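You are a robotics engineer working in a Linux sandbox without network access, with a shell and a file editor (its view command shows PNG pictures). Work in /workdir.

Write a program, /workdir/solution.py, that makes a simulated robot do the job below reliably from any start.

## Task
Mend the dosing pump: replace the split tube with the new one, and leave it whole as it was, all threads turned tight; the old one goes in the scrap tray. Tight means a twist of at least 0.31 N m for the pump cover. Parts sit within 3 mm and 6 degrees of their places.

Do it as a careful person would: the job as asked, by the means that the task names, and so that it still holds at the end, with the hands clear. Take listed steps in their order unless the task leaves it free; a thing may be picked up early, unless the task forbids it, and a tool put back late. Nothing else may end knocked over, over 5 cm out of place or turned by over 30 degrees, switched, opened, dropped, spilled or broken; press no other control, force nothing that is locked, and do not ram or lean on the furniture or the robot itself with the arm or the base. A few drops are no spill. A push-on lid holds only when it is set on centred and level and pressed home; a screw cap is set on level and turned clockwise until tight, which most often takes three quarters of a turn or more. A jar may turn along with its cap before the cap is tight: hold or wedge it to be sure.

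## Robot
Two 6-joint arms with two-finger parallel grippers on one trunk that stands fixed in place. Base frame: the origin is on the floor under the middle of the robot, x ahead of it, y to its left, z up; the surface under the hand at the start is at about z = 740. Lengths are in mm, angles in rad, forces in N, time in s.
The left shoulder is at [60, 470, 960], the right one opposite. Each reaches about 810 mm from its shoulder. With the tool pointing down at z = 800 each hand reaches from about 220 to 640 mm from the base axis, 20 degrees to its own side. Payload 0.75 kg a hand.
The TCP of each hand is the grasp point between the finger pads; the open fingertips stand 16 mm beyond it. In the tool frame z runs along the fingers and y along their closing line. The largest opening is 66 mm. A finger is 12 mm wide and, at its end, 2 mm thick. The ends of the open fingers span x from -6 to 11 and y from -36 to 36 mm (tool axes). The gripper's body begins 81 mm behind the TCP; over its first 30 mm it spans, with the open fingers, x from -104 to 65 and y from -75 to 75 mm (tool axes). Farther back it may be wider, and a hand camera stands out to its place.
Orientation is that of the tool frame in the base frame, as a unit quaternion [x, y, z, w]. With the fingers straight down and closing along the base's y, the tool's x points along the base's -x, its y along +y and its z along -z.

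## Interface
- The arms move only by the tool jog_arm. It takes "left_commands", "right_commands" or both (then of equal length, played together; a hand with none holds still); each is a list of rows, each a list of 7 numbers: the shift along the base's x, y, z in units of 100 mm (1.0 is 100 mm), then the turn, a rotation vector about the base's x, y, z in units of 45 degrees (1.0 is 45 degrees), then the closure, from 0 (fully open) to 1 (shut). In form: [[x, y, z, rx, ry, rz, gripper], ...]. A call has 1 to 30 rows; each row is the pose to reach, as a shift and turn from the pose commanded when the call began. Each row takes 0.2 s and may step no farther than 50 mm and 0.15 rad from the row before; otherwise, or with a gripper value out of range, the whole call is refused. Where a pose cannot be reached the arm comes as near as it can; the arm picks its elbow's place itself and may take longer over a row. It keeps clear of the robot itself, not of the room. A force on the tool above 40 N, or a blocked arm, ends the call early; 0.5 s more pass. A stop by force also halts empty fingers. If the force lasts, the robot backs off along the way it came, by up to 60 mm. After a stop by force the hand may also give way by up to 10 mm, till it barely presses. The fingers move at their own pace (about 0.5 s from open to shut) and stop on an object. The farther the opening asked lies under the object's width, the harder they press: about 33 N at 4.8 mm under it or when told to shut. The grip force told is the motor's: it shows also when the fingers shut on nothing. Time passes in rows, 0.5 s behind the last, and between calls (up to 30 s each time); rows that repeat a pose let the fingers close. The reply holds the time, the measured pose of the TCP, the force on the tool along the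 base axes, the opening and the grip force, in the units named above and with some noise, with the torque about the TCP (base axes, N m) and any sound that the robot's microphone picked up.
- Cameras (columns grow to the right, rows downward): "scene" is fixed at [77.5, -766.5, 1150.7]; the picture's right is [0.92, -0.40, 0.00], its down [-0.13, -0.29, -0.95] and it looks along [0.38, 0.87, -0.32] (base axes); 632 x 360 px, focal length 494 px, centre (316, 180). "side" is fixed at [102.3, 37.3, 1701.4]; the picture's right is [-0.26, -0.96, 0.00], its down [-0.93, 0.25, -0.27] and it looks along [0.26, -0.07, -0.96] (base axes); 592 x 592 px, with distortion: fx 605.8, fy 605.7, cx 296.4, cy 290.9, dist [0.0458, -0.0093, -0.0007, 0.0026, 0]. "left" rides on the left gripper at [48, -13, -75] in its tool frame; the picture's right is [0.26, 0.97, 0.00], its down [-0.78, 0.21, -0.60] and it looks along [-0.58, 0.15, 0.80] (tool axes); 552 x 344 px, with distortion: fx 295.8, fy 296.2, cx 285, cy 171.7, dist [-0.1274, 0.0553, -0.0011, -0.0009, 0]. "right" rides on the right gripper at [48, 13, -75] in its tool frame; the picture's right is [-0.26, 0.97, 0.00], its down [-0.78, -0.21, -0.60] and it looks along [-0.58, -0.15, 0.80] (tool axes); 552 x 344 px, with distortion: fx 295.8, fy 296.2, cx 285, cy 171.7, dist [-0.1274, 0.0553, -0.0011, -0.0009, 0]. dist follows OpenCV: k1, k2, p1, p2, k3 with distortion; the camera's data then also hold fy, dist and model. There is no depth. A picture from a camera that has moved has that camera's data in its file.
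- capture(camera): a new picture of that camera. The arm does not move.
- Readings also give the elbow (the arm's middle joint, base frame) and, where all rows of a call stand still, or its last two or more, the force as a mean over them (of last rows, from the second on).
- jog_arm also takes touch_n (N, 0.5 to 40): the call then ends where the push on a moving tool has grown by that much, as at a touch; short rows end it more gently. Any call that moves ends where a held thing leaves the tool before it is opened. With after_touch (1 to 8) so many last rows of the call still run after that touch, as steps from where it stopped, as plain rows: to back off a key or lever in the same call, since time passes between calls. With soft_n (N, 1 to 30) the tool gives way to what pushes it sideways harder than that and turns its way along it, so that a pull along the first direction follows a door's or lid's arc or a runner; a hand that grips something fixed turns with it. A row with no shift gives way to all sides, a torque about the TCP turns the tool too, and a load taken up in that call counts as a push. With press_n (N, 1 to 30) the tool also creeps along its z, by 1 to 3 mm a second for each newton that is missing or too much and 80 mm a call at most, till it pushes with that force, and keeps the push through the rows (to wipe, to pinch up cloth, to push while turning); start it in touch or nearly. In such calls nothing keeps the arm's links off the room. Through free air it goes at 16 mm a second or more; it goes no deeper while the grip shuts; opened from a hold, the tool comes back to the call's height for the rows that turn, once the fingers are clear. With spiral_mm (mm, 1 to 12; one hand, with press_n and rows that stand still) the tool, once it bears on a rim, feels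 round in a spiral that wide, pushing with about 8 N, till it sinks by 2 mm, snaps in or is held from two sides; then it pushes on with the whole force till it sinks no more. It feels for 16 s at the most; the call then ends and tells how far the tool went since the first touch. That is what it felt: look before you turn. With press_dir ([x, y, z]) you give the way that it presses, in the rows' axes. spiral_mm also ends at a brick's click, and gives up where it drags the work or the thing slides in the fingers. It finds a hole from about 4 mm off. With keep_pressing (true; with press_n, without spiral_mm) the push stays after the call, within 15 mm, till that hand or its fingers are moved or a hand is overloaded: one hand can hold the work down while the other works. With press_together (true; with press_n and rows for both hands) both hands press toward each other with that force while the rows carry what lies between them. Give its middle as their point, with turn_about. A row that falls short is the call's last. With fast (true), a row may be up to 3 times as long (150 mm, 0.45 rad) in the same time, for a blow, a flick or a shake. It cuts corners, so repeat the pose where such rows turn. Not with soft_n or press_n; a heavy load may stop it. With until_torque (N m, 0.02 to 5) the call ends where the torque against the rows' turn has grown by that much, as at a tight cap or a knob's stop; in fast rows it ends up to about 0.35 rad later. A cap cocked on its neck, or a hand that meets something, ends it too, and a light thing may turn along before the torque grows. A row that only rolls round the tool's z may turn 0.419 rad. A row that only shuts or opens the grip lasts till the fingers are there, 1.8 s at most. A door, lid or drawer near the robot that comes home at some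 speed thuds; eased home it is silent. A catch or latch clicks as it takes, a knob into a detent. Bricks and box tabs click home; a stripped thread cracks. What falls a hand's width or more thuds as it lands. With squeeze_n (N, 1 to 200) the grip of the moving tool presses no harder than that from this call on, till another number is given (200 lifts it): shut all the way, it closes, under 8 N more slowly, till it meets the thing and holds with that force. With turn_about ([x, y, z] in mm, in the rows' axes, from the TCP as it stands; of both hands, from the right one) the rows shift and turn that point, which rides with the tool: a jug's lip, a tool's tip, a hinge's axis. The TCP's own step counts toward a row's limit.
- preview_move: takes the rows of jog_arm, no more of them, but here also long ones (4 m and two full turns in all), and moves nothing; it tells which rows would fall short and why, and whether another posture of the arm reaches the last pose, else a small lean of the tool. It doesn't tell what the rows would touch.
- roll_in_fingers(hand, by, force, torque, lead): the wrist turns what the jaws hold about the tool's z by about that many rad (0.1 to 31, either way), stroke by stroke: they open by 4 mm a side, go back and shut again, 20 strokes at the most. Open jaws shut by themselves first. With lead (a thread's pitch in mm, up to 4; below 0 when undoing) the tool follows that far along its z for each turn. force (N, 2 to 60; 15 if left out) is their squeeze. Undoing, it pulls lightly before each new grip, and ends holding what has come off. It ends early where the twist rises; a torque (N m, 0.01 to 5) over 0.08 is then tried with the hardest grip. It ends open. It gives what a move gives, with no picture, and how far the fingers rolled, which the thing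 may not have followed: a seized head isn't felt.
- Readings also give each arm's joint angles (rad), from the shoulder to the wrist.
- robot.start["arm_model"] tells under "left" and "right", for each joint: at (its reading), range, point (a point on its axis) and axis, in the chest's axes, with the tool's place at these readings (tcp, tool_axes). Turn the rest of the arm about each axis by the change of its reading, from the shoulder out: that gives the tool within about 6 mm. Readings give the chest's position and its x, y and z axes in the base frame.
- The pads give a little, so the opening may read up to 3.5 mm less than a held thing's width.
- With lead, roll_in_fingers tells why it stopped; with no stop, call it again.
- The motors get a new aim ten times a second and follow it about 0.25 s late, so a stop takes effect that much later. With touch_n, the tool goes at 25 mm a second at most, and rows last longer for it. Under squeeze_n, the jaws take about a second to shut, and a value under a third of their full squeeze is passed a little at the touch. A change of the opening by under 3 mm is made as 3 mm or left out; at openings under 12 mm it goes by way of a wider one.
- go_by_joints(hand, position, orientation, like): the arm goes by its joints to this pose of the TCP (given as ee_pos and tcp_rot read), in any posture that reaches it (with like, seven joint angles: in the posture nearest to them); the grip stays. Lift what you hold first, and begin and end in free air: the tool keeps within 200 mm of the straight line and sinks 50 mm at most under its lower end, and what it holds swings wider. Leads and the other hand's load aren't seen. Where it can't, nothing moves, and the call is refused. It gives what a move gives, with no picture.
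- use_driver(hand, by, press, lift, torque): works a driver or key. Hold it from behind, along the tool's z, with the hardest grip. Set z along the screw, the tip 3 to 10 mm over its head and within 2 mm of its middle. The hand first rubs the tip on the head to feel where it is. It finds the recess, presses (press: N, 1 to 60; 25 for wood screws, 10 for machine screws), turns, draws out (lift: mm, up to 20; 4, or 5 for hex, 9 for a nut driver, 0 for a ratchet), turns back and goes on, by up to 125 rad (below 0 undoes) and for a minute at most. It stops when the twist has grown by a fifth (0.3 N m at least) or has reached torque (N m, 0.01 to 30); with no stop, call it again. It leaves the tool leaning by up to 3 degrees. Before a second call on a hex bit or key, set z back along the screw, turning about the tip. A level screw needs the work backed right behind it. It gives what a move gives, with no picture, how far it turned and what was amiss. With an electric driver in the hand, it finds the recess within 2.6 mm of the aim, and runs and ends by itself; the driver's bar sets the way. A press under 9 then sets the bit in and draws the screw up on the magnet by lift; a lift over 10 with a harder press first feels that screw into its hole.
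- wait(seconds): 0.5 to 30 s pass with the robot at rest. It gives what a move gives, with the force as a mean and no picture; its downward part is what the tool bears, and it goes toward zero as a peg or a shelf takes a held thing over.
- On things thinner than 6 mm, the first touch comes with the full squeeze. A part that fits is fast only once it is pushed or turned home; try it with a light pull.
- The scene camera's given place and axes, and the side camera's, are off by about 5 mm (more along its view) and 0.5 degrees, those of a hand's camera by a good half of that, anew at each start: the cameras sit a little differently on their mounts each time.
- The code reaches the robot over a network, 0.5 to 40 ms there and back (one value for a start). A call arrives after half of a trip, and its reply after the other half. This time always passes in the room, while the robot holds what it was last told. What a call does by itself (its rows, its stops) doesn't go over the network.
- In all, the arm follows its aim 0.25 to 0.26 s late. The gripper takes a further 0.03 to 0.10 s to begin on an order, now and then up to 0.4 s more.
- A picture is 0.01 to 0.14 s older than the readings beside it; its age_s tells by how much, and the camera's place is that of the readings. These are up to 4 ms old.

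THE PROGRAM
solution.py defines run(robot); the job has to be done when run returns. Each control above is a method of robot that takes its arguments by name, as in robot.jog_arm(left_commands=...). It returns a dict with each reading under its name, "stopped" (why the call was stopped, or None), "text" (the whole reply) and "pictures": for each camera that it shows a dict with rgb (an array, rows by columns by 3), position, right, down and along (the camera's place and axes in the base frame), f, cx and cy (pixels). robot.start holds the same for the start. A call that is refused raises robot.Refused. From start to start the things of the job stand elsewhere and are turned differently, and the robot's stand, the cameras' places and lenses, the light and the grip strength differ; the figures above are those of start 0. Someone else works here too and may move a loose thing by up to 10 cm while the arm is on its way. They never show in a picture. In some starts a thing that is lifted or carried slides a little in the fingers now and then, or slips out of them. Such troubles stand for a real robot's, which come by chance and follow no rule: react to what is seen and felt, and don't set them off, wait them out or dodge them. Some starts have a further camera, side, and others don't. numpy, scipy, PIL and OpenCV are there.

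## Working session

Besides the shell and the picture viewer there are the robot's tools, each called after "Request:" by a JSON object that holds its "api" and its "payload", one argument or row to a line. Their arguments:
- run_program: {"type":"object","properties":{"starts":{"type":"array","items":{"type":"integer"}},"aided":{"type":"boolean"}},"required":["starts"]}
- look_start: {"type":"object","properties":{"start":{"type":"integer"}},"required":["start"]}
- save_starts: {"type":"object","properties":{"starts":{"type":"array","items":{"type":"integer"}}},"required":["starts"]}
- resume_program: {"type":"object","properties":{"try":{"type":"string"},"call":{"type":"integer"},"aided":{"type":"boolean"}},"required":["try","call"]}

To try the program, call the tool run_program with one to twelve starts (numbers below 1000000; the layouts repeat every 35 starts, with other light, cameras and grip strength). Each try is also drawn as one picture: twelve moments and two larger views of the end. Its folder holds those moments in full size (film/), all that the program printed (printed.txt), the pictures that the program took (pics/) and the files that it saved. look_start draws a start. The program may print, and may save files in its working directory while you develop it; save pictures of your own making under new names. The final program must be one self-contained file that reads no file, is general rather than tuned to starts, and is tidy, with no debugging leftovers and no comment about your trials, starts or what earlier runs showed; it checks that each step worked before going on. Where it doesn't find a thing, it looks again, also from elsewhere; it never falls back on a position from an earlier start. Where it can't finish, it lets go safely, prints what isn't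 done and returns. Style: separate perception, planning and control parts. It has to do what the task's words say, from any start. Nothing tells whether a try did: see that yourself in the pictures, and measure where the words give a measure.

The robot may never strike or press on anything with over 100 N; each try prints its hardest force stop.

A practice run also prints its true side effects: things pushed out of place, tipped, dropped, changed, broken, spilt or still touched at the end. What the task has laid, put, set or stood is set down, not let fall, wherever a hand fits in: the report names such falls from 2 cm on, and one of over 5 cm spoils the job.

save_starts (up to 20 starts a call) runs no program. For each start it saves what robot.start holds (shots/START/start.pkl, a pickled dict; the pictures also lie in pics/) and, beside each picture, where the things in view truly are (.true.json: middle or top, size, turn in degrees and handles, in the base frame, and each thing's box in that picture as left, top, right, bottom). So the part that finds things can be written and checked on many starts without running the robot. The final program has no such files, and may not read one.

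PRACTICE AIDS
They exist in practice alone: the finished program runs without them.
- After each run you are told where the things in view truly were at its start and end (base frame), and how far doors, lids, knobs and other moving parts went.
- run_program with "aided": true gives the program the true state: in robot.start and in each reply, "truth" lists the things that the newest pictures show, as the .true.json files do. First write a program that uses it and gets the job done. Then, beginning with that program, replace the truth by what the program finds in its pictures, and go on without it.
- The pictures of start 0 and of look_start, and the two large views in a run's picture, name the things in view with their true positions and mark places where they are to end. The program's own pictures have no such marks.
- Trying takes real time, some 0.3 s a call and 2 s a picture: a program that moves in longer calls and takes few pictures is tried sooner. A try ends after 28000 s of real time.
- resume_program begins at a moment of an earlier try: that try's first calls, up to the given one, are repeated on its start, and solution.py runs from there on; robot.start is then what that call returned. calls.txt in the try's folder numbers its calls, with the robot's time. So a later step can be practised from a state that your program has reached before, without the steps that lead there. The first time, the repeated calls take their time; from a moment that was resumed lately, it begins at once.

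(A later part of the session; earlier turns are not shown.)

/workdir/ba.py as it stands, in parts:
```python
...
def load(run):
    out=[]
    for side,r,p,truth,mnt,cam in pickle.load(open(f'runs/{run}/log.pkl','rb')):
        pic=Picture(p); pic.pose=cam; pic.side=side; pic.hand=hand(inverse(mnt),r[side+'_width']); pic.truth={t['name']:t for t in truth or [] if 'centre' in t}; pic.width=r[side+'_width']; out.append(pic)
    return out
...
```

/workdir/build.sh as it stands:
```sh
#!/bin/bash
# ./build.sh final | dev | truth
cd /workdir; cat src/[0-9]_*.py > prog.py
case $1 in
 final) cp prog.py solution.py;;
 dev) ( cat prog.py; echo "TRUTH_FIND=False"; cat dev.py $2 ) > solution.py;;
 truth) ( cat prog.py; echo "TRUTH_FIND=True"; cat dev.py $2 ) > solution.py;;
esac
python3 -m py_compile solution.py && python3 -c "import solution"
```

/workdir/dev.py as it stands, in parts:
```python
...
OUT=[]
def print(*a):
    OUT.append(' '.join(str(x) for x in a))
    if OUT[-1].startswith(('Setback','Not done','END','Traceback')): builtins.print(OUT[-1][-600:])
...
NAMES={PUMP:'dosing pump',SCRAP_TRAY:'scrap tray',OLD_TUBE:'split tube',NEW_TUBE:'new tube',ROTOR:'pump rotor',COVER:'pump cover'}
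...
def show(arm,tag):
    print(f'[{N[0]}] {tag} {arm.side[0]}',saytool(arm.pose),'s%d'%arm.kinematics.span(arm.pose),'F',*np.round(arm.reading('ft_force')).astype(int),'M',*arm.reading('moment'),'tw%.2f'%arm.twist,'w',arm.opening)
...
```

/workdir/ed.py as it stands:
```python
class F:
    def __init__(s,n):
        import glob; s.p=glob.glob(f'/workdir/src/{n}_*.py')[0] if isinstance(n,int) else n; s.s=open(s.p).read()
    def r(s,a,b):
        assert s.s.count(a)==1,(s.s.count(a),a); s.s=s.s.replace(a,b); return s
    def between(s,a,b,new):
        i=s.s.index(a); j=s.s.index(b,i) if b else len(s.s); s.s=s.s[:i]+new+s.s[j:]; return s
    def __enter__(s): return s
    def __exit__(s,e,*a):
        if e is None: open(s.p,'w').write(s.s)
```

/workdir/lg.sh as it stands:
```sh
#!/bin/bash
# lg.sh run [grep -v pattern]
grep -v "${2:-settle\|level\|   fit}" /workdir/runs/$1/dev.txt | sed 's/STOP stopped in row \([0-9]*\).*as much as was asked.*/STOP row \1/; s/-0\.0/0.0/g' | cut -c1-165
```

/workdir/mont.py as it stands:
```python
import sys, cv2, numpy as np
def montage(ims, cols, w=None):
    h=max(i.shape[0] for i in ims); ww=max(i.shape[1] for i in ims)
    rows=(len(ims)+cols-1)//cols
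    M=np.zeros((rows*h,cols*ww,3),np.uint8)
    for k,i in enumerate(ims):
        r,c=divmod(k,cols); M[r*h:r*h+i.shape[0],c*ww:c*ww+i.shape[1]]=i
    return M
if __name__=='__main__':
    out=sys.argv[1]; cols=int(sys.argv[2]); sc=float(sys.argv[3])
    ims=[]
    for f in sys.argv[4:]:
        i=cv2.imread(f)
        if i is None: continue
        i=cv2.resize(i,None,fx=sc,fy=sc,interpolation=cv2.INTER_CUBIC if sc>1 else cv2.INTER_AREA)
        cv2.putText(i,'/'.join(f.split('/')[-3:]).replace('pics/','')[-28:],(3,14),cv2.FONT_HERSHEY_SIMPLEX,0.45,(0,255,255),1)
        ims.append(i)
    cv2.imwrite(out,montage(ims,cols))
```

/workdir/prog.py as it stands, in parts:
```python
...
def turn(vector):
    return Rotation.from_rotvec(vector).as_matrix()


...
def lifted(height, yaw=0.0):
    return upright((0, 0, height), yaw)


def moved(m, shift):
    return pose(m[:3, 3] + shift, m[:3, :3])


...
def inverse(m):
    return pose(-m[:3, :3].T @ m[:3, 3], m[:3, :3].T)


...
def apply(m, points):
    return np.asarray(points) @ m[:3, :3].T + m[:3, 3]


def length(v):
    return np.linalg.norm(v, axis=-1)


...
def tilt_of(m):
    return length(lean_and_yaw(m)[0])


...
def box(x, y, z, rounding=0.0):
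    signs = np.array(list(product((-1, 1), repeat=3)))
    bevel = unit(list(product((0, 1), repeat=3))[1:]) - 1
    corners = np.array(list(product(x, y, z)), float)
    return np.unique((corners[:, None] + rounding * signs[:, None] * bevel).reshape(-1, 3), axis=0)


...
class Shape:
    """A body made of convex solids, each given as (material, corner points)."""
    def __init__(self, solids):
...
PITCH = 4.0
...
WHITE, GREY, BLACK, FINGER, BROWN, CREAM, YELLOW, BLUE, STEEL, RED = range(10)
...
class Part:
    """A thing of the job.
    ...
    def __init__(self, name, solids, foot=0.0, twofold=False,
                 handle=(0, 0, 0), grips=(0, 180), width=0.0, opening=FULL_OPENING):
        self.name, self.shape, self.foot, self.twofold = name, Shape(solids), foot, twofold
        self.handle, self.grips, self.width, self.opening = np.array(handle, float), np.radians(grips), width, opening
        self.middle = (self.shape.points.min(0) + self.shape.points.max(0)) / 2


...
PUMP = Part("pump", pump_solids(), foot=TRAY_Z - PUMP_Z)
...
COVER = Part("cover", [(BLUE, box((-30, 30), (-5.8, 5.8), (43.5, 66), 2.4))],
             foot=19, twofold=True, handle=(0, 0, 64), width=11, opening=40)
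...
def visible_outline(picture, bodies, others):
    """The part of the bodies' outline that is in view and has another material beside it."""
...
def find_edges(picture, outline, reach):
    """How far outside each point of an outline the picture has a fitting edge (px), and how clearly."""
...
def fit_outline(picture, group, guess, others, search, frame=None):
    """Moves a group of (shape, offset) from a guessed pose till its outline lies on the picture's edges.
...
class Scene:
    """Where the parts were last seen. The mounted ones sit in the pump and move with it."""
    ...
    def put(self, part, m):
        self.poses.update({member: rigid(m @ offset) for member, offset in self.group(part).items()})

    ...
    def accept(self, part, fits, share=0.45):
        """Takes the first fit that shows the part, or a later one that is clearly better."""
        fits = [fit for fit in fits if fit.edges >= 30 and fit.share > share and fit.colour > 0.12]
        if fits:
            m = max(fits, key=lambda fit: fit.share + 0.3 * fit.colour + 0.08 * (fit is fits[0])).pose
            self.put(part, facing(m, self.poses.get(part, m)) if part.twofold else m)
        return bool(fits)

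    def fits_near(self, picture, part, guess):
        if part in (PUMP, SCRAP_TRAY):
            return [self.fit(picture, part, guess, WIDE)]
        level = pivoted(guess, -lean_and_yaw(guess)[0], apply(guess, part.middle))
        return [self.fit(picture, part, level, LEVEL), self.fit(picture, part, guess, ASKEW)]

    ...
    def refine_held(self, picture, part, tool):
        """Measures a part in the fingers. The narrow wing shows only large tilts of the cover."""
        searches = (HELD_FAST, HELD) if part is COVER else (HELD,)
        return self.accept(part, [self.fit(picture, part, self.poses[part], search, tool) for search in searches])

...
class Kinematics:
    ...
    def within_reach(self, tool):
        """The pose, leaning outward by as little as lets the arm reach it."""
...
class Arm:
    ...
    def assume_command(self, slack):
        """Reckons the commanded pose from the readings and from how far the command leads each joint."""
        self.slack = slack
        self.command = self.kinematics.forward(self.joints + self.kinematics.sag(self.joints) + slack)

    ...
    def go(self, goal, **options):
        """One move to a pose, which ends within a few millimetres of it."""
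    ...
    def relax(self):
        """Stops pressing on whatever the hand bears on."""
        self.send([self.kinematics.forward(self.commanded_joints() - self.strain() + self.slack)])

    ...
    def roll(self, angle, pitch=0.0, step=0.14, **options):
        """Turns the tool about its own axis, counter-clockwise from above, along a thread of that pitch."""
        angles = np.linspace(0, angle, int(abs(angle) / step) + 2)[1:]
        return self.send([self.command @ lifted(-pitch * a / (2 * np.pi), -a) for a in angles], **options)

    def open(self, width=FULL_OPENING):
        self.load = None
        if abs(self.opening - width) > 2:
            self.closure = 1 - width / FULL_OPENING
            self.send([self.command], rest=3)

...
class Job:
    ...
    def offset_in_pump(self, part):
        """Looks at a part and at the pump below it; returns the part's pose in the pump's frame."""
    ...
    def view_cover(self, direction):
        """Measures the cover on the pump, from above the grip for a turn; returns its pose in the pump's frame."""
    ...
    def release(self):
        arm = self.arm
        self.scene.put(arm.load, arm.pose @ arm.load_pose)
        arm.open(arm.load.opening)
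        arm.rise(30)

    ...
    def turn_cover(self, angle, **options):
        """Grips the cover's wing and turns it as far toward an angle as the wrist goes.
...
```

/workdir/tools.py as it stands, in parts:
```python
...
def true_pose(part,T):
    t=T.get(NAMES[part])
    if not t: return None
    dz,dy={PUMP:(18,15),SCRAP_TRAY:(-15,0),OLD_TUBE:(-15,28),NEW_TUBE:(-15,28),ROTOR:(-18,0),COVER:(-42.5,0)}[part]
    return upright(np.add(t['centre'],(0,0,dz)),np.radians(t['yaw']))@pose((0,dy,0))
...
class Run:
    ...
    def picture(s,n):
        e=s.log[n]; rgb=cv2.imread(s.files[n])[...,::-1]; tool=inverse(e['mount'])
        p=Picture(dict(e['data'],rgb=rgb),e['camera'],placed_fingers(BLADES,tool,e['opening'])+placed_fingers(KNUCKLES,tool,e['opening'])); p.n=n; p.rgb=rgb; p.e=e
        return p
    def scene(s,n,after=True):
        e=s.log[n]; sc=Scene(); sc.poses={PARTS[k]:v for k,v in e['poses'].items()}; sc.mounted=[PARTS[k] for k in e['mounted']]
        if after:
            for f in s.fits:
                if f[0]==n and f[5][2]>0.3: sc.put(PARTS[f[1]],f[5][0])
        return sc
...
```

View /workdir/v/a.png

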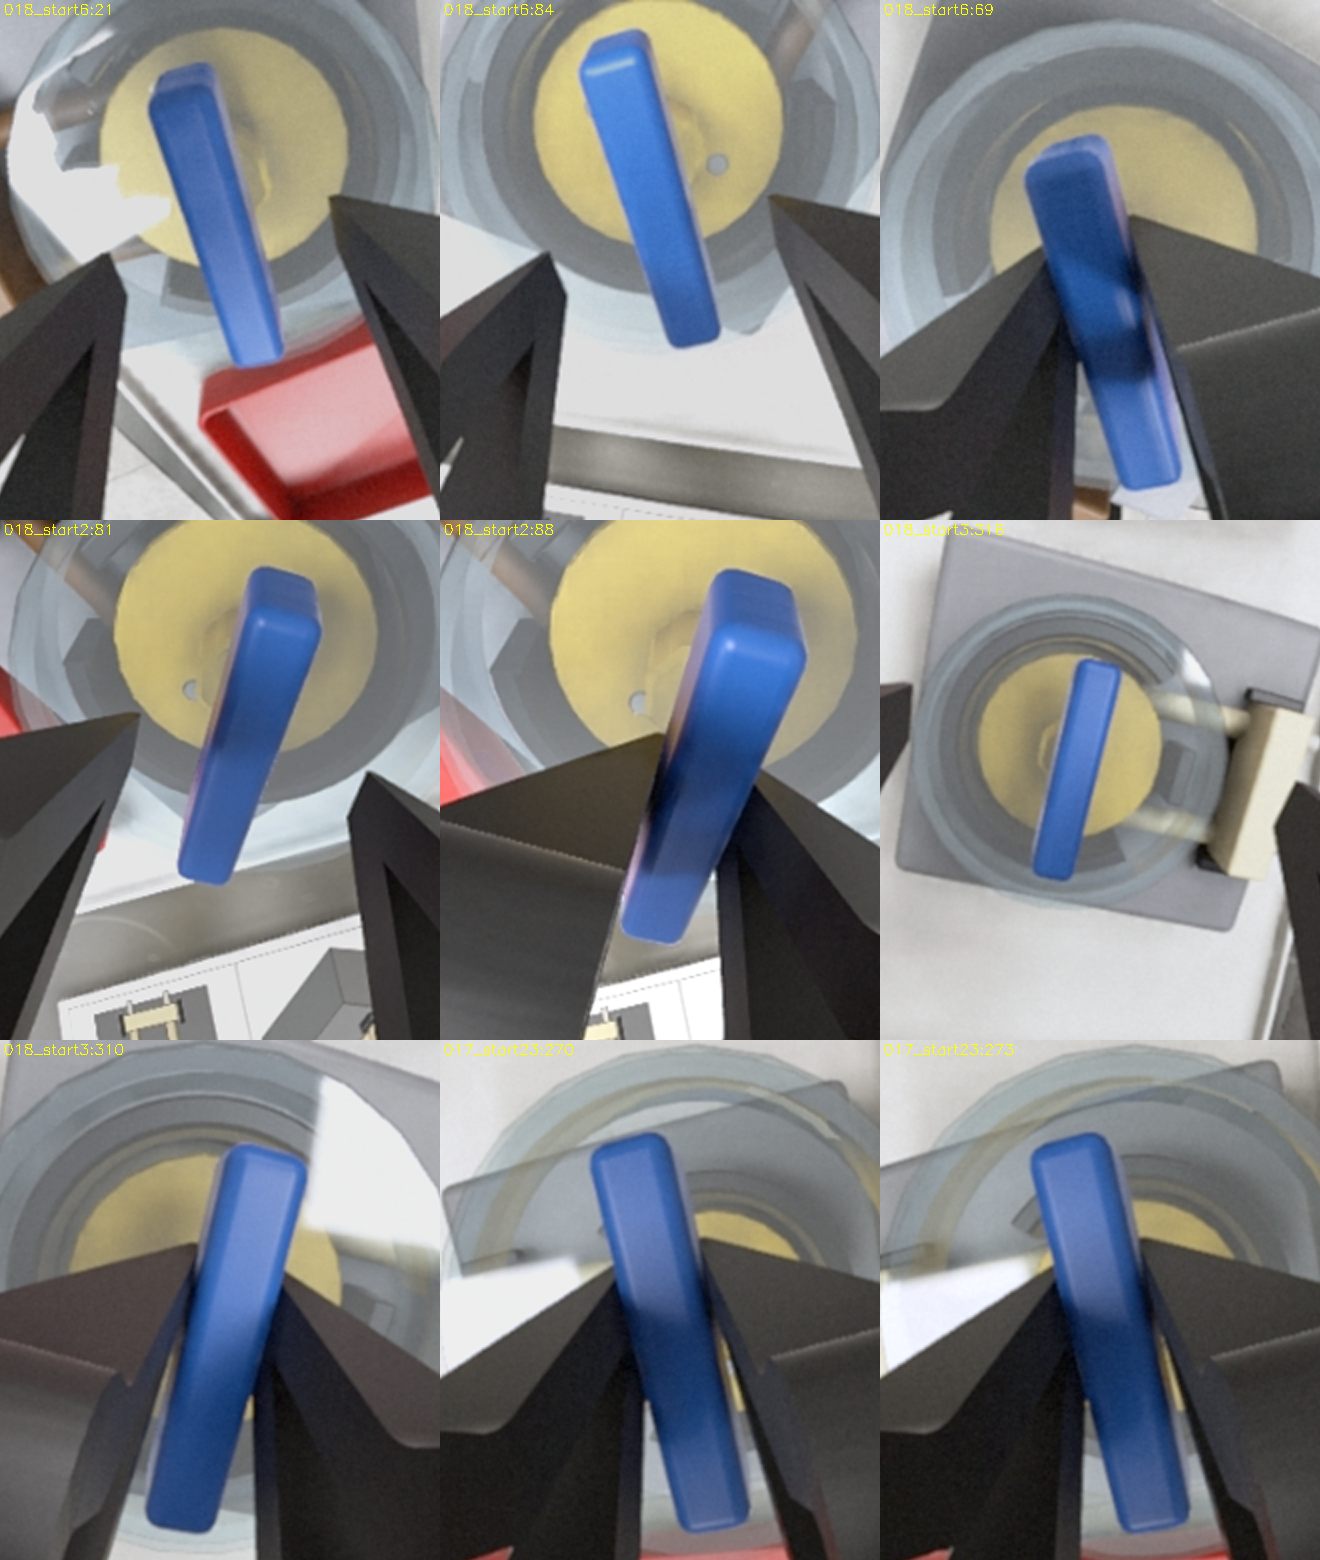

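```bash
cd /workdir && cat > cov.py <<'E'
from tools import *
import glob
def views(pat='01[6-9]_*'):
    out=[]
    for d in sorted(glob.glob('runs/'+pat)):
        try: r=Run(d[5:])
        except Exception as ex: continue
        for n,e in r.log.items():
            T=e['truth']
            if 'pump cover' not in T or 'dosing pump' not in T: continue
            rel=inverse(true_pose(PUMP,T))@true_pose(COVER,T)
            fs=[f for f in r.fits if f[0]==n and f[1]=='pump' and f[5][2]>0.4]
            cs=[f for f in r.fits if f[0]==n and f[1]=='cover']
            if not fs or length(rel[:2,3])>12 or not cs: continue
            out.append((r,n,max(fs,key=lambda f:f[5][2])[5],rel,T['pump cover']['tilt'],cs))
    return out
if __name__=='__main__':
    for r,n,pf,rel,tilt,cs in views():
        p=r.picture(n); e=r.log[n]
        m=inverse(p.camera)@pf[0]
        if not e['load'] and length(rel[:2,3])<1.5: rel[:2,3]=0
        cam=inverse(m@rel)[:3,3]
        # ends measured with the true pose
        o=visible_outline(p,[(COVER.shape,m@rel)],p.fingers)
        off,cl=find_edges(p,o,8)
        q=apply(inverse(m@rel),o.points); mm=off*o.points[:,2]/296
        s=np.sign(cam[0]); t=np.sign(cam[1])
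        def med(k): k=k&(cl>0.3); return '%5.2f'%np.median(mm[k]) if k.sum()>1 else '  -  '
        print(r.name,n,'L' if e['load'] else ' ','t%d'%tilt,'cam %4d %4d %4d'%(abs(cam[0]),abs(cam[1]),cam[2]),'z%d'%rel[2,3],'near',med((q[:,0]*s>28)&(abs(q[:,1])<4)),'far',med((q[:,0]*s<-28)&(abs(q[:,1])<4)),'camside',med((abs(q[:,0])<26)&(q[:,1]*t>0)),'other',med((abs(q[:,0])<26)&(q[:,1]*t<0)),'%.2f'%pf[2])
E
python3 cov.py | awk 'NR%2==0' | cut -c1-120; grep -A12 '"pump cover"' shots/0/pics/*scene*.true.json | tr -d ' \n' | cut -c1-300
```

```text
016_start0 31   t0 cam   70   11  204 z3 near -0.35 far -0.31 camside -0.61 other  0.05 0.78
016_start0 55 L t0 cam   38   11  138 z9 near -1.05 far  0.64 camside -1.02 other -0.18 0.66
016_start23 34   t0 cam   85    1  195 z3 near -0.30 far -0.48 camside -0.22 other  0.12 0.77
017_start0 18   t0 cam   69   14  201 z0 near -0.26 far  0.50 camside -0.87 other -0.09 0.68
017_start0 49   t0 cam   72   19  207 z3 near  0.06 far -0.05 camside -0.89 other -0.54 0.75
017_start0 213 L t4 cam   39    8  155 z36 near -0.06 far  1.01 camside -1.72 other  1.40 0.56
017_start0 221 L t0 cam   39   10  154 z3 near  0.62 far  0.61 camside -0.31 other -0.29 0.58
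017_start0 231 L t0 cam   40   10  154 z3 near  0.91 far  0.43 camside -0.59 other -0.10 0.59
017_start0 238 L t0 cam   40   11  153 z4 near  1.74 far -0.72 camside -0.30 other -0.04 0.58
017_start0 245 L t0 cam   38   10  154 z3 near  0.76 far -0.15 camside -0.21 other -0.25 0.59
017_start0 254   t0 cam   67   10  204 z4 near -0.34 far -0.23 camside -0.96 other  0.32 0.72
017_start2 20   t0 cam   60   10  211 z0 near -0.31 far  0.01 camside -0.46 other -0.02 0.79
017_start2 52   t0 cam   72   14  205 z0 near -0.22 far -0.43 camside -1.14 other  0.22 0.77
017_start2 83   t0 cam   71   10  207 z2 near -0.27 far -0.46 camside -0.78 other  0.04 0.79
017_start2 115   t0 cam   73   12  207 z3 near -0.67 far  0.28 camside -0.86 other  0.18 0.74
017_start2 132   t0 cam   59   13  216 z3 near  0.02 far -0.21 camside -0.96 other  0.00 0.79
017_start2 167   t2 cam   57    6  243 z5 near  0.71 far -0.99 camside   -   other -1.11 0.84
017_start2 198   t2 cam   58   11  215 z5 near -0.16 far -0.39 camside  0.25 other -0.88 0.80
017_start2 217   t0 cam   73   10  202 z3 near -0.53 far  0.19 camside -0.50 other  0.05 0.75
017_start2 246   t0 cam   55   45  210 z4 near -0.18 far -0.06 camside -0.42 other  0.24 0.60
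017_start2 280   t0 cam   60   36  207 z4 near  0.02 far -0.20 camside -0.43 other  0.32 0.64
017_start2 318   t0 cam   61   35  208 z4 near  0.12 far -0.27 camside -0.44 other  0.38 0.64
017_start2 340   t0 cam   62   37  208 z4 near  0.21 far -0.29 camside -0.56 other  0.50 0.59
017_start2 372   t0 cam   57   20  214 z3 near -0.92 far  0.71 camside -0.22 other -1.07 0.87
017_start2 402   t0 cam   59   20  215 z3 near -0.69 far  0.50 camside -0.44 other -0.99 0.83
017_start23 23   t0 cam   36    6  217 z0 near -1.23 far  0.72 camside   -   other -0.19 0.76
017_start23 55   t0 cam   83   10  204 z3 near -0.68 far  0.20 camside -0.09 other -0.16 0.71
017_start23 77   t0 cam   83    5  200 z3 near -0.24 far  0.38 camside -0.30 other  0.30 0.76
017_start23 96   t2 cam    5   11  217 z5 near -0.30 far -0.18 camside  0.31 other -0.85 0.81
017_start23 273 L t1 cam    9   10  148 z39 near -1.31 far  0.76 camside -0.94 other  0.16 0.48
017_start23 289   t2 cam   54   12  218 z5 near -0.01 far  0.25 camside -0.15 other -0.50 0.67
017_start23 325 L t13 cam    4   14  158 z25 near -2.22 far   -   camside -0.32 other -0.22 0.51
017_start23 335 L t3 cam    8   10  149 z21 near -0.65 far  0.24 camside -0.43 other -0.76 0.44
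018_start2 20   t0 cam   74   11  204 z0 near -0.63 far  0.86 camside -0.70 other  0.31 0.73
018_start2 58   t0 cam   77   10  226 z3 near  0.39 far -0.50 camside -1.13 other  0.64 0.74
018_start2 77   t0 cam   97   14  188 z3 near  0.63 far -0.60 camside -0.31 other -0.61 0.73
018_start2 116   t0 cam   76    9  213 z3 near -0.31 far -0.02 camside   -   other  0.60 0.73
018_start2 148   t0 cam   71   13  240 z4 near -0.72 far  0.05 camside -0.18 other -0.30 0.75
018_start2 182   t0 cam   77   15  208 z3 near -0.08 far  0.10 camside -0.95 other  0.51 0.73
018_start3 36   t0 cam   76   11  200 z2 near -0.12 far -0.32 camside -0.45 other -0.20 0.71
018_start3 57   t0 cam   18    9  215 z3 near -0.88 far  0.60 camside   -   other  0.19 0.80
018_start3 295 L t1 cam   17   10  148 z33 near -1.18 far  0.45 camside -0.49 other  0.77 0.63
018_start3 303 L t3 cam   23   10  147 z9 near  0.29 far -0.16 camside -1.76 other  0.54 0.57
018_start3 310 L t1 cam   21   10  147 z4 near -0.68 far  0.44 camside -1.50 other  0.10 0.63
018_start3 320   t0 cam   72   10  199 z3 near -0.62 far  1.15 camside -0.88 other  0.62 0.69
018_start3 362   t0 cam   51   43  194 z4 near -0.48 far  0.40 camside -1.20 other  1.09 0.66
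018_start3 390 L t0 cam   58    9  128 z50 near -0.88 far  1.05 camside -0.55 other  0.62 0.68
018_start3 398 L t1 cam   58   10  128 z7 near -0.89 far  1.40 camside -2.15 other  0.80 0.57
018_start3 406   t0 cam   96    7  186 z4 near -1.24 far  1.06 camside   -   other  0.53 0.63
018_start3 427   t0 cam   72   13  208 z0 near -1.29 far  0.52 camside -0.63 other -0.20 0.70
018_start4 36   t0 cam   71   16  204 z2 near  0.09 far -0.42 camside -0.31 other -0.47 0.76
018_start4 57   t0 cam   86   13  194 z3 near  0.09 far -0.06 camside -0.27 other -0.17 0.67
018_start4 243 L t0 cam   52   14  132 z31 near -2.23 far  2.12 camside -0.38 other  0.64 0.67
018_start4 253 L t3 cam   52   15  132 z8 near -1.41 far  2.02 camside -1.63 other  0.30 0.46
018_start4 260 L t0 cam   51   15  134 z3 near -0.30 far  0.94 camside -2.55 other  0.53 0.53
018_start4 269   t0 cam   69   12  207 z3 near -0.81 far  0.36 camside -1.31 other  0.50 0.78
018_start6 18   t0 cam   68    6  212 z0 near -0.36 far  0.59 camside   -   other -0.27 0.65
018_start6 55   t0 cam   74   14  199 z3 near -0.10 far -0.28 camside -0.61 other -0.48 0.79
018_start6 79   t0 cam   77   16  197 z3 near  0.03 far -0.40 camside -0.88 other -0.45 0.74
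018_start6 118   t0 cam   79   19  201 z4 near  0.23 far -1.08 camside -0.08 other -0.17 0.63
{"time_s":0.0,"things":[{"name":"dosingpump","centre":[355.0,-15.0,789.0],"size":[130.0,145.0,88.0],"yaw":-91.0,"tilt":0,"foot_top_z":[745.0,833.0],"box":[248,199,350,276]},{"name":"newtube","centre":[329.0,113.0,760.0],"size":[76.0,129.0,34.0],"yaw":-88.0,"tilt":0,"foot_top_z":[743.0,777.0],"box":[
```

```bash
cd /workdir && python3 - <<'E'
from ed import F
with F(2) as f:
    f.r("def fit_outline(picture, group, guess, others, search, frame=None):","def fit_outline(picture, group, guess, others, search, frame=None, blur=0.6):")
    f.r("""count along and about the given frame""".replace("count","counts"),"counts along and about the given frame.\n    blur is how far a true edge may lie off the outline (px)")
    f.r("np.geomspace(reach, max(0.6, reach / 5), 8)","np.geomspace(reach, max(blur, reach / 5), 8)")
    f.r("(np.abs(offsets - jacobian @ step) < 1.2)","(np.abs(offsets - jacobian @ step) < blur + 0.6)")
    f.r("""        fit = fit_outline(picture, bodies, view @ guess, others, search, None if frame is None else view @ frame)
""","""        frame = view @ (guess if frame is None else frame)
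        fit = fit_outline(picture, bodies, view @ guess, others, search, frame, part.blur)
""")
with F(1) as f:
    f.r("def __init__(self, name, solids, foot=0.0, twofold=False,","def __init__(self, name, solids, foot=0.0, twofold=False, blur=0.6,")
    f.r("        self.handle, self.grips,","        self.blur = blur\n        self.handle, self.grips,")
    f.r("    twofold: whether it looks the same after a half turn.\n","    twofold: whether it looks the same after a half turn.\n    blur: how far its edges may seem to lie off its outline (px).\n")
E
./build.sh dev; cat > cov2.py <<'E'
from cov import *
import prog,sys
V=views(); data=[]
for r,n,pf,rel,tilt,cs in V:
    if tilt>4: continue
    p=r.picture(n); e=r.log[n]
    if not e['load'] and length(rel[:2,3])<1.5: rel[:2,3]=0
    data.append((r,n,p,e,pf,rel,cs))
def test(tag,verbose=False):
    rng=np.random.default_rng(0); E={0:[],1:[]}
    for r,n,p,e,pf,rel,cs in data:
        sc=Scene(); sc.mounted=[]; true=pf[0]@rel; 
        tool=p.camera@inverse(e['mount'])
        if e['load']:
            g=inverse(tool)@cs[0][2]; t=inverse(tool)@true
            g[[0,2],3]=t[[0,2],3]+rng.normal(0,3,2); sc.poses={COVER:tool@g}
            sc.refine_held(p,COVER,tool)
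        else:
            sc.poses={COVER:moved(true,rng.normal(0,3,3))@lifted(0,rng.normal(0,.05))}
            sc.accept(COVER,sc.fits_near(p,COVER,sc.poses[COVER]))
        d=(inverse(true)@sc.poses[COVER]); d=np.r_[d[:3,3]*(np.sign((inverse(true)@p.camera)[0,3]),1,1),np.degrees(tilt_of(d))]
        E[bool(e['load'])].append(d)
        if verbose and (abs(d[2])>3 or abs(d[0])>2): print('   ',r.name,n,e['load'],d)
    for k,v in E.items(): v=np.array(v); print(tag,'held' if k else 'free',len(v),'mean',v.mean(0),'sd',v.std(0),'max',abs(v).max(0))
if __name__=='__main__':
  for hl,hw,blur in ((30,5.8,0.6),(30,5.8,2),(30,5.5,0.6),(29.9,5.5,1.5),(29.9,5.5,2.5)):
    COVER.shape=Shape([(BLUE, box((-hl, hl), (-hw, hw), (43.5, 66), 2.4))]); COVER.blur=blur
    test((hl,hw,blur),blur==2.5)
E
python3 cov2.py
```

```text
(30, 5.8, 0.6) free 88 mean [-0.85 -0.06 -1.43  0.68] sd [0.65 0.98 1.39 0.66] max [2.56 4.12 9.69 3.89]
(30, 5.8, 0.6) held 30 mean [-0.3  -0.29 -0.34  0.76] sd [1.62 0.86 3.3  1.09] max [6.03 2.94 9.23 5.54]
(30, 5.8, 2) free 88 mean [-0.97 -0.05 -1.58  0.51] sd [0.62 0.66 1.03 0.33] max [2.43 1.55 3.8  1.59]
(30, 5.8, 2) held 30 mean [-0.1  -0.36 -0.32  0.46] sd [0.94 0.88 3.11 0.4 ] max [1.69 3.26 8.57 2.05]
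(30, 5.5, 0.6) free 88 mean [-0.09 -0.17  0.01  0.88] sd [1.85 0.84 1.58 1.53] max [8.86 5.93 5.79 8.25]
(30, 5.5, 0.6) held 30 mean [ 0.01 -0.48  0.21  0.71] sd [1.24 0.84 2.74 0.82] max [4.01 3.22 5.96 3.65]
(29.9, 5.5, 1.5) free 88 mean [-0.28 -0.09  0.15  0.5 ] sd [0.61 0.55 1.05 0.32] max [2.01 1.67 2.59 1.59]
(29.9, 5.5, 1.5) held 30 mean [ 0.02 -0.71  0.53  0.8 ] sd [1.15 0.99 2.42 0.92] max [2.76 3.54 5.38 4.1 ]
    017_start23 270 cover [ 0.48 -1.28 -4.89  1.  ]
    017_start23 335 cover [ 1.05 -0.11 -5.16  0.83]
    018_start6 101 None [-2.   -0.88 -1.97  1.59]
(29.9, 5.5, 2.5) free 88 mean [-0.27 -0.09  0.15  0.5 ] sd [0.6  0.54 1.02 0.32] max [2.   1.66 2.65 1.59]
(29.9, 5.5, 2.5) held 30 mean [ 0.02 -0.67  0.71  0.57] sd [0.8  0.84 2.04 0.37] max [1.5  2.75 5.16 1.8 ]
```

```bash
cd /workdir && for s in 2 3 4 6; do echo == $s; grep -A3 "spot\|] lower" runs/018_start$s/dev.txt | grep "spot\|lower\|fit.*rotor" | cut -c1-150; grep "fit.* rotor" runs/018_start$s/dev.txt | sed 's/.*fit\([0-9]*\) .* T/\1 T/' | tr '\n' ' '; echo; done; ./lg.sh 018_start2 "settle\|level" | tail -22
```

```text
== 2
[91] lower l (471.9 38.0 873.7|-7.1 -8.7 -38.7) s569 F 8 -9 6 M 0.34 0.23 -0.1 tw-0.12 w 11.2
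   spot [429. 339.] room 73
[201] lower l (425.0 337.3 784.4|-10.5 0.8 -90.8) s380 F -1 0 0 M -0.33 -0.19 -0.08 tw-0.12 w 11.2
   spot [342. 402.] room 57
   fit229 rotor 0.91/139 c0.35 (340.9 403.3 788.0|-0.6 0.4 -71.9) T(338 393 788|t2 y-72)
[232] lower l (337.3 405.2 777.2|17.5 1.0 -90.1) s307 F 4 -1 -3 M 0.08 -0.06 0.02 tw0.04 w 20.3
208 T(433 18 807|t0 y98) 211 T(433 18 807|t0 y98) 223 T(433 18 832|t6 y100) 229 T(338 393 788|t2 y-72) Not done: fit the rotor. 
== 3
   spot [426. 288.] room 75
[75] lower l (418.6 293.2 785.9|20.7 0.3 -89.6) s436 F 0 1 -2 M -0.09 -0.14 0.03 tw0.08 w 11.2
   spot [339. 351.] room 57
   fit101 rotor 0.94/146 c0.44 (337.0 352.7 787.1|-0.9 0.3 75.1) T(346 347 789|t1 y77)
[104] lower l (332.2 356.3 775.4|8.2 1.3 -89.7) s311 F 0 0 -1 M -0.03 -0.11 0.01 tw0.02 w 20.5
[123] lower r (389.8 -169.3 775.1|9.6 -0.1 -89.3) s424 F 0 -1 2 M 0.01 0.08 0.06 tw0.05 w 14.1
82 T(429 13 807|t0 y-96) 85 T(429 13 807|t0 y-96) 95 T(427 14 829|t8 y-94) 101 T(346 347 789|t1 y77) 239 T(318 408 740|t0 y80) 242 T(318 408 740|t0 y80) 244 T(318 408 740|t0 y80) 247 T(318 408 740|t0 y80) 251 T(318 408 740|t0 y80) 255 T(318 408 740|t0 y80) Done: fit the rotor. 
== 4
   spot [447. 354.] room 75
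[75] lower l (443.6 356.8 788.0|-7.2 0.2 -90.0) s394 F -2 0 1 M 0.04 -0.25 0.08 tw0.05 w 11.0
   spot [345. 381.] room 58
   fit105 rotor 0.89/144 c0.48 (344.3 381.0 784.7|-1.0 0.5 71.3) T(345 390 785|t1 y74)
[108] lower l (339.1 388.6 776.4|11.2 1.5 -89.9) s308 F 1 -2 0 M 0.07 -0.03 0.04 tw0.05 w 20.1
[130] lower r (405.1 -88.1 775.7|26.1 -1.4 -96.0) s449 F 0 0 2 M -0.24 -0.1 -0.03 tw0.02 w 13.8
82 T(472 81 807|t0 y-91) 85 T(472 81 807|t0 y-91) 99 T(466 81 830|t8 y-90) 105 T(345 390 785|t1 y74) 177 T(320 455 740|t0 y71) 180 T(318 459 740|t0 y71) 183 T(318 459 740|t0 y71) 187 T(318 459 740|t0 y71) 190 T(318 459 740|t0 y71) Done: fit the rotor. 
== 6
[72] lower r (429.8 -19.9 872.7|4.8 -10.0 -153.3) s558 F -5 -5 8 M 0.17 0.05 -0.04 tw-0.07 w 11.0
   spot [ 357. -357.] room 74
[152] lower r (352.5 -360.6 782.9|-15.4 0.0 89.8) s334 F -1 -1 -1 M 0.1 -0.27 -0.01 tw-0.08 w 11.0
   spot [ 459. -333.] room 57
   fit178 rotor 0.92/131 c0.44 (453.7 -334.9 786.3|0.1 1.3 -17.7) T(457 -333 789|t0 y-20)
[181] lower r (449.9 -337.7 777.8|-0.5 -10.1 179.9) s379 F 0 0 2 M 0.13 -0.08 0.05 tw0.03 w 20.0
[209] lower r (500.5 -196.0 773.2|16.1 1.4 -90.7) s495 F -6 -2 4 M 0.0 -0.18 -0.05 tw0.00 w 13.9
159 T(438 -30 807|t0 y60) 162 T(438 -30 807|t0 y60) 172 T(439 -31 829|t7 y61) 178 T(457 -333 789|t0 y-20) Not done: fit the rotor. 
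   fit208 pump 0.91/651 c0.58 (444.1 25.1 807.9|-0.6 0.1 99.9) T(433.2 17.7 807|t0 y99)
   fit208 rotor 0.92/111 c0.65 0.93/110 c0.65 (444.5 27.6 809.1|0.0 0.0 98.1) T(433 18 807|t0 y98)
   fit211 rotor 0.90/127 c0.63 (444.4 27.9 808.1|0.0 0.0 98.3) T(433 18 807|t0 y98)
[214] close_on l (443.8 27.8 844.0|-14.8 2.8 80.5) s560 F 3 -4 -1 M 0.02 0.09 0.06 tw0.03 w 20.3
   fit223 rotor 0.90/131 c0.50 (442.8 27.0 833.0|-0.5 7.1 100.1) T(433 18 832|t6 y100)
      hung 0.27/164 c0.17 (-0.2 1.3 25.8|7.2 -0.8 -1.8)
      hung 0.93/129 c0.39 (0.1 0.9 1.4|0.9 -0.3 0.5)
   hangs False rotor (-0.5 1.8 26.0|7.1 -0.7 0.3) T(0 0 25|t6 y1) tube T(0 2 0|t0 y0)
   spot [342. 402.] room 57
   fit229 rotor 0.91/139 c0.35 (340.9 403.3 788.0|-0.6 0.4 -71.9) T(338 393 788|t2 y-72)
[232] STOP stopped in row 5 (left hand): the force on the tool changed 
[232] lower l (337.3 405.2 777.2|17.5 1.0 -90.1) s307 F 4 -1 -3 M 0.08 0.06 0.02 tw0.04 w 20.3
Done: take the rotor out.
Setback: no hand can move the split tube.
Setback: no hand can move the split tube.
Setback: no hand can move the split tube.
Setback: no hand can move the split tube.
Not done: put the split tube in the scrap tray.
Not done: fit the new tube.
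Not done: fit the rotor.
Not done: screw the cover on tight.
END 239 calls 357.2 s; cpu 14 new tubeT(141 -70 -62|t0 y159) rotorT(386 35 -19|t2 y-171)
```

```bash
cd /workdir && python3 - <<'E'
from tools import *
for name in ('018_start4','018_start3','017_start0','017_start23'):
    r=Run(name); last=None; out=[]
    for n,e in r.log.items():
        for k in ('pump rotor',):
            t=e['truth'].get(k)
            if t and t['centre'][2]<800: out.append(f"{n}:{t['centre'][0]:.0f},{t['centre'][1]:.0f}")
    print(name,*out)
E
ls runs/018_start4/film | head -30; grep -n "" runs/018_start4/calls.txt | sed -n 170,182p | cut -c1-140
```

```text
018_start4 114:339,396 119:339,396 126:339,396 137:339,396 140:339,396 143:339,396 148:339,396 151:339,396 156:339,396 159:339,396 164:339,396 170:339,396 173:339,396 177:320,455 180:318,459 183:318,459 187:318,459 190:318,459
018_start3 110:341,351 113:341,351 119:341,351 130:341,351 133:341,351 137:341,351 142:341,351 145:341,351 149:341,351 153:341,351 155:341,351 160:341,351 165:341,351 170:341,351 175:341,351 181:341,351 184:341,351 186:341,351 189:341,351 194:341,351 196:341,351 201:341,351 206:341,351 211:341,351 216:341,351 221:341,351 226:341,351 232:341,351 235:341,351 239:318,408 242:318,408 244:318,408 247:318,408 251:318,408 255:318,408
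017_start0 100:442,-406 103:442,-406 109:442,-406 119:442,-406 122:442,-406 126:442,-406 131:442,-406 133:442,-406 138:442,-406 142:442,-406 147:442,-406 152:442,-406 158:442,-406 163:442,-406 165:442,-406 168:442,-406 172:442,-406 175:442,-406
017_start23 150:328,-61 154:328,-61 163:337,-4 173:337,-4 177:337,-4 181:337,-4 187:337,-4 190:337,-4 195:337,-4 200:337,-4 206:337,-4 211:337,-4 214:337,-4 220:337,-4 224:337,-4 227:337,-4
00_0s.png
01_25s.png
02_53s.png
03_78s.png
04_103s.png
05_129s.png
06_153s.png
07_192s.png
08_237s.png
09_298s.png
10_375s.png
11_463s.png
170:170 252.5 s capture
171:171 258.7 s jog_arm
172:172 260.4 s jog_arm
173:173 260.5 s capture
174:174 266.6 s jog_arm
175:175 268.7 s jog_arm
176:176 270.0 s jog_arm
177:177 270.1 s capture
178:178 272.4 s jog_arm
179:179 276.6 s jog_arm
180:180 276.6 s capture
181:181 281.5 s jog_arm
182:182 282.6 s jog_arm
```

```bash
cd /workdir && ls -t exp | head -3; cat exp/$(ls -t exp | head -1) | head -40; sed -n 314,329p runs/018_start3/calls.txt | cut -c1-100
```

```text
x1.py
e6.py
e5.py
def _rr(self):
    self.take(ROTOR, self.spots[ROTOR]); arm,scene=self.arm,self.scene
    scene.unmount(OLD_TUBE)
    def rep(t):
        VERBOSE[0]=False; self.look(); VERBOSE[0]=True; show(arm,t); print('      R',say(scene.in_pump(ROTOR)),trel(ROTOR),'tube',trel(OLD_TUBE),'pump',tsay(PUMP))
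    rep('gripped'); H=arm.load_pose.copy()
    raised=scene.poses[PUMP]@lifted(22.5)
    arm.settle(raised@inverse(H),1.0,tries=4); rep('raised')
    sense=np.sign(arm.joints[5])
    for a in (5,10,15,20,25,30,40,50,60,75,90):
        arm.go(arm.kinematics.within_reach(raised@lifted(0,np.radians(a)*sense)@inverse(H))); rep(str(a))
    arm.go(raised@inverse(H)); rep('back')
    arm.go(moved(arm.pose,(0,0,20))); rep('up')
    if TRUTH['split tube']['centre'][2]>835: raise SystemExit
    self.put_aside(ROTOR)
Job.remove_rotor=_rr
314 443.5 s jog_arm
315 444.8 s jog_arm
316 444.9 s capture
317 446.4 s jog_arm
318 452.2 s jog_arm
319 453.7 s jog_arm
320 453.8 s capture
321 456.8 s jog_arm
322 458.1 s jog_arm
323 459.2 s jog_arm
324 460.4 s jog_arm
325 460.4 s capture
326 461.6 s jog_arm
327 462.8 s jog_arm
328 464.7 s jog_arm
329 465.7 s jog_arm
```

```bash
cd /workdir && cat > exp/res.py <<'E'
def resumed(robot,run,n,start,load=None):
    class Fake: pass
    f=Fake(); f.start=pickle.load(open(f'/workdir/shots/{start}/start.pkl','rb'))
    j=JOB[0]=Job(f); link=j.arms[0].link; link.robot=robot; link.readings.update(robot.start); N[0]=n
    log=pickle.load(open(f'/workdir/runs/{run}/log.pkl','rb'))['log']; e=min((x for x in log if x['n']>n),key=lambda x:x['n'])
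    P={p.name:p for p in NAMES}
    j.scene.poses={P[k]:v for k,v in e['poses'].items()}; j.scene.mounted=[P[k] for k in e['mounted']]
    for a in j.arms:
        x=[x for x in log if x['side']==a.side and x['n']<=n]
        if x: a.reading_errors=x[-1]['errors']
        a.assume_command(np.zeros(6)); a.closure=1-a.opening/66
        if a.side==e['side']: j.arm=a
    return j
def guarded(f):
    def run(robot):
        try: f(robot)
        except Exception: print(traceback.format_exc())
        finally:
            pickle.dump(dict(log=LOG,moves=MOVES,fits=FITS),open('log.pkl','wb')); open('dev.txt','w').write('\n'.join(OUT)+'\n')
    return run
E
cat exp/res.py > exp/x2.py; cat >> exp/x2.py <<'E'
@guarded
def run(robot):
    j=resumed(robot,'018_start3',316,3); arm=j.arm; sc=j.scene
    sc.put(COVER,sc.poses[PUMP]@lifted(4))
    j.view_cover(-1)
    def rep(t): show(arm,t); j.offset_in_pump(COVER)
    j.turn_cover(-0.01); arm.relax(); rep('gripped'); low=arm.pose
    for h in (6,12,18): arm.go(arm.kinematics.within_reach(moved(low,(0,0,h)))); rep('lift%d'%h)
    arm.go(low); rep('down')
    arm.roll(-0.8,PITCH); rep('cw')
    j.release(); j.view_cover(1); j.turn_cover(1.5,until_torque=0.8); arm.relax(); rep('ccw'); low=arm.pose
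    for h in (6,12,18): arm.go(arm.kinematics.within_reach(moved(low,(0,0,h)))); rep('lift%d'%h)
    arm.go(low); rep('down')
    arm.roll(-0.15,PITCH); rep('cw'); j.release(); j.view_cover(1); j.turn_cover(0.01); arm.relax(); low=arm.pose
    for h in (6,12,18): arm.go(arm.kinematics.within_reach(moved(low,(0,0,h)))); rep('lift%d'%h)
E
python3 - <<'E'
from ed import F
with F(1) as f:
    f.r("""COVER = Part("cover", [(BLUE, box((-30, 30), (-5.8, 5.8), (43.5, 66), 2.4))],
             foot=19, twofold=True, handle""","""COVER = Part("cover", [(BLUE, box((-30, 30), (-5.5, 5.5), (43.5, 66), 2.4))],
             foot=19, twofold=True, blur=2.5, handle""")
E
ls shots | tr '\n' ' '; ./build.sh dev exp/x2.py
```

```text
0 1 10 11 12 13 14 15 16 17 18 19 2 20 21 22 23 24 25 26 27 28 29 3 30 31 32 33 34 35 36 37 38 39 4 5 6 7 8 9 
```

Request:
{"api": "resume_program", "payload": {
  "try": "018_start3",
  "call": 316,
  "aided": true
}}

```text
start 3: the program ran to its end; ended at 527 s after 76 calls; force stops 0; side effects: pump cover is still touched; picture: runs/019_start3/film.png
truly, at the start (base frame, mm): dosing pump middle [413.0, 15.0, 789.0], turned -96.0 degrees; new tube middle [371.0, 143.0, 760.0], turned -88.0 degrees; pump rotor middle [428.0, 14.0, 825.0], turned -96.0 degrees; pump cover middle [428.0, 14.0, 849.0], turned -96.0 degrees; split tube middle [401.0, 17.0, 822.0], turned -96.0 degrees; scrap tray top [438.0, -163.0, 749.0], turned -88.0 degrees; scrap tray middle [438.0, -163.0, 760.0], turned -88.0 degrees; service tray middle [443.0, -15.0, 748.0], turned -88.0 degrees; blue coupling middle [411.0, -441.0, 748.0], turned 0.0 degrees; red coupling middle [497.0, -431.0, 748.0], turned 0.0 degrees; pump leaflet middle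 [757.0, -63.0, 873.0], turned -83.0 degrees
truly, at the end (base frame, mm): dosing pump middle [415.0, 13.0, 789.0], turned -95.0 degrees; new tube middle [404.0, 13.0, 822.0], turned -95.0 degrees; pump rotor middle [430.0, 11.0, 825.0], turned -95.0 degrees; pump cover middle [429.0, 14.0, 868.0], turned -127.0 degrees; split tube middle [436.0, -167.0, 764.0], turned -88.0 degrees; scrap tray top [439.0, -165.0, 749.0], turned -88.0 degrees; service tray middle [444.0, -16.0, 748.0], turned -88.0 degrees; scrap tray middle [439.0, -165.0, 760.0], turned -88.0 degrees; blue coupling middle [411.0, -441.0, 748.0], turned 0.0 degrees; pump leaflet middle [757.0, -63.0, 873.0], turned -83.0 degrees; red coupling middle [497.0, -431.0, 748.0], turned 0.0 degrees; red coupling middle [368.0, -551.0, 748.0], turned 0.0 degrees; black plug middle [325.0, -583.0, 748.0], turned 180.0 degrees; detergent pack middle [614.0, -454.0, 822.0], turned -90.0 degrees; blue coupling middle [454.0, -601.0, 748.0], turned 0.0 degrees; rinse aid pack middle [614.0, -555.0, 822.0], turned -90.0 degrees
```

```bash
cd /workdir && ./lg.sh 019_start3 | grep -v "lift6\|lift12" | cut -c1-130
```

```text
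   anywhere318 pump 0.72/493 c0.47 (423.4 15.8 806.2|0.4 0.4 -98.7) T(428.9 12.4 807|t0 y-96)
[326] close_on l (424.0 15.4 873.2|-0.2 0.5 81.2) s593 F -10 13 1 M 0.04 -0.13 0.1 tw0.10 w 11.2
[328] roll l (424.2 15.2 873.1|-0.2 0.4 80.6) s593 F -2 -1 5 M 0.32 0.02 0.15 tw0.15 w 11.2
[329] gripped l (424.3 15.0 873.1|-0.2 0.4 80.6) s593 F 10 -12 8 M 0.32 0.22 0.09 tw0.09 w 11.2
[330] rel cover (-1.0 -0.9 3.3|-0.6 -0.1 -1.1) T(0 0 4|t0 y-1) 0.96 0.94 0.50 F 10 -12 8
[332] rel cover (-1.3 -1.6 3.3|-1.2 0.3 -1.0) T(0 0 4|t0 y-1) 0.95 0.96 0.51 F 9 -10 0
[334] rel cover (1.2 0.8 15.8|-0.7 -0.4 -1.4) T(2 2 16|t1 y-1) 0.94 0.94 0.52 F 13 -17 0
[335] lift18 l (425.6 13.4 892.9|-0.7 -0.1 80.4) s597 F 12 -14 -1 M 0.01 0.09 -0.13 tw-0.13 w 11.2
[336] rel cover (0.3 0.0 22.6|-1.0 -0.3 -1.2) T(2 2 24|t1 y-1) 0.94 0.95 0.52 F 12 -14 -1
[337] down l (423.6 15.6 874.7|-0.2 0.5 80.3) s593 F 13 -16 -1 M 0.11 0.02 -0.1 tw-0.10 w 11.2
[338] rel cover (-1.6 -2.9 4.6|-1.9 0.1 -1.2) T(0 0 6|t0 y-1) 0.96 0.97 0.50 F 13 -16 -1
[339] roll l (424.0 15.1 875.7|-0.4 0.7 35.3) s594 F 10 -13 0 M 0.08 0.06 0.12 tw0.12 w 11.2
[339] cw l (424.0 15.1 875.7|-0.4 0.7 35.3) s594 F 10 -13 0 M 0.08 0.06 0.12 tw0.12 w 11.2
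[340] rel cover (-2.0 -1.1 5.5|-1.6 0.9 -46.5) T(0 0 6|t1 y-46) 0.94 0.95 0.64 F 10 -13 0
   anywhere347 pump T(428.9 12.4 807|t0 y-96)
[356] close_on l (423.7 15.3 872.5|0.1 0.2 -144.9) s593 F -15 16 0 M -0.23 -0.13 0.12 tw0.12 w 11.2
[358] STOP stopped in row 4 (left hand): the torque grew by the amount asked; the commanded pose is now the measured one
[358] roll l (423.9 13.5 872.6|0.1 -0.4 -122.2) s593 F 9 -10 4 M 0.0 0.05 -0.21 tw-0.21 w 16.0
[359] ccw l (423.9 13.5 872.6|0.1 -0.4 -122.4) s593 F 8 -12 5 M -0.12 0.03 -0.19 tw-0.19 w 16.0
[360] rel cover (1.5 2.0 3.8|0.9 0.0 -24.9) T(-0 0 4|t0 y-43) 0.22 0.21 0.52 F 8 -12 5
[362] rel cover (-0.2 0.7 7.4|0.7 0.1 -23.4) T(-0 -1 8|t0 y-23) 0.97 0.97 0.55 F -7 9 -3
[364] rel cover (1.5 2.9 22.3|1.6 -0.7 -23.0) T(2 1 22|t1 y-23) 0.98 0.98 0.52 F -3 4 -1
[365] lift18 l (424.7 12.4 891.6|-0.1 -0.6 -122.3) s598 F -7 9 0 M 0.03 0.09 0.09 tw0.09 w 11.2
[366] rel cover (0.6 3.4 23.1|1.6 -0.5 -23.0) T(1 1 22|t1 y-23) 0.97 0.97 0.53 F -7 9 0
[367] down l (424.9 12.6 875.8|-0.3 -0.9 -122.3) s593 F 12 -16 3 M 0.24 0.18 0.1 tw0.10 w 11.2
[368] rel cover (1.5 4.2 7.6|2.1 -0.8 -23.1) T(2 2 8|t0 y-23) 0.96 0.96 0.52 F 12 -16 3
[369] roll l (424.5 12.3 875.9|-0.4 -0.9 -131.1) s593 F 12 -16 4 M 0.32 0.09 0.15 tw0.15 w 11.2
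[369] cw l (424.5 12.3 875.9|-0.4 -0.9 -131.1) s593 F 12 -16 4 M 0.32 0.09 0.15 tw0.15 w 11.2
[370] rel cover (2.6 4.2 7.4|2.1 -1.2 -31.9) T(2 1 8|t0 y-32) 0.96 0.96 0.53 F 12 -16 4
   anywhere376 pump 0.56/504 c0.35 (423.6 14.7 806.9|0.0 0.7 -97.8) T(428.9 11.7 807|t0 y-95)
[383] close_on l (428.2 14.8 875.8|0.0 -0.2 -129.8) s596 F 4 -6 7 M 0.2 0.2 -0.1 tw-0.10 w 11.2
[385] roll l (428.2 14.9 875.8|-0.2 -0.3 -129.8) s595 F 6 -8 10 M 0.51 0.21 -0.21 tw-0.21 w 11.2
[388] rel cover (-0.3 0.0 7.4|0.5 -0.3 -32.1) T(-0 0 8|t0 y-32) 1.00 0.97 0.50 F -8 11 -3
[390] rel cover (1.3 1.1 15.5|1.1 -1.0 -31.5) T(1 0 16|t1 y-32) 0.95 0.96 0.54 F -1 2 -4
[391] lift18 l (427.4 16.4 890.2|0.2 -0.1 -129.6) s598 F -12 16 -2 M 0.09 0.03 0.07 tw0.07 w 11.2
[392] rel cover (-1.1 -0.4 18.7|1.1 -0.8 -31.8) T(-2 -1 18|t2 y-32) 0.98 0.97 0.53 F -12 16 -2
```

```bash
cd /workdir && ./lg.sh 019_start3 "settle\|level\|fit.* pump" | sed -n '/^\[339\] cw/,/^\[356/p;/^\[370/,/^\[389/p' | cut -c1-150
```

```text
[339] cw l (424.0 15.1 875.7|-0.4 0.7 35.3) s594 F 10 -13 0 M 0.08 0.06 0.12 tw0.12 w 11.2
[340] rel cover (-2.0 -1.1 5.5|-1.6 0.9 -46.5) T(0 0 6|t1 y-46) 0.94 0.95 0.64 F 10 -13 0
   anywhere347 pump T(428.9 12.4 807|t0 y-96)
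   fit347 cover 1.00/82 c0.73 1.00/80 c0.75 (424.1 16.0 810.0|-0.1 0.0 -144.6) T(429 12 810.5|t0 y-142)
   fit352 cover 1.00/126 c0.68 (425.3 14.4 810.6|-0.3 -0.2 -144.8) T(429 12 810.5|t0 y-142)
[356] close_on l (423.7 15.3 872.5|0.1 0.2 -144.9) s593 F -15 16 0 M -0.23 -0.13 0.12 tw0.12 w 11.2
[370] rel cover (2.6 4.2 7.4|2.1 -1.2 -31.9) T(2 1 8|t0 y-32) 0.96 0.96 0.53 F 12 -16 4
   anywhere376 pump 0.56/504 c0.35 (423.6 14.7 806.9|0.0 0.7 -97.8) T(428.9 11.7 807|t0 y-95)
   fit376 cover 1.00/84 c0.80 1.00/86 c0.79 (427.2 14.3 810.5|0.0 0.0 -130.0) T(429 12 811.5|t0 y-127)
   fit380 cover 1.00/124 c0.74 (428.8 13.3 810.3|-0.3 -0.4 -129.8) T(429 12 811.5|t0 y-127)
[383] close_on l (428.2 14.8 875.8|0.0 -0.2 -129.8) s596 F 4 -6 7 M 0.2 0.2 -0.1 tw-0.10 w 11.2
[385] roll l (428.2 14.9 875.8|-0.2 -0.3 -129.8) s595 F 6 -8 10 M 0.51 0.21 -0.21 tw-0.21 w 11.2
[387] lift6 l (428.2 15.6 878.9|0.1 -0.1 -129.8) s596 F -8 11 -3 M 0.08 0.0 -0.11 tw-0.11 w 11.2
[388] rel cover (-0.3 0.0 7.4|0.5 -0.3 -32.1) T(-0 0 8|t0 y-32) 1.00 0.97 0.50 F -8 11 -3
[389] lift12 l (428.3 14.6 887.5|-0.3 -0.3 -129.2) s597 F -1 2 -4 M 0.0 -0.13 -0.1 tw-0.10 w 11.2
```

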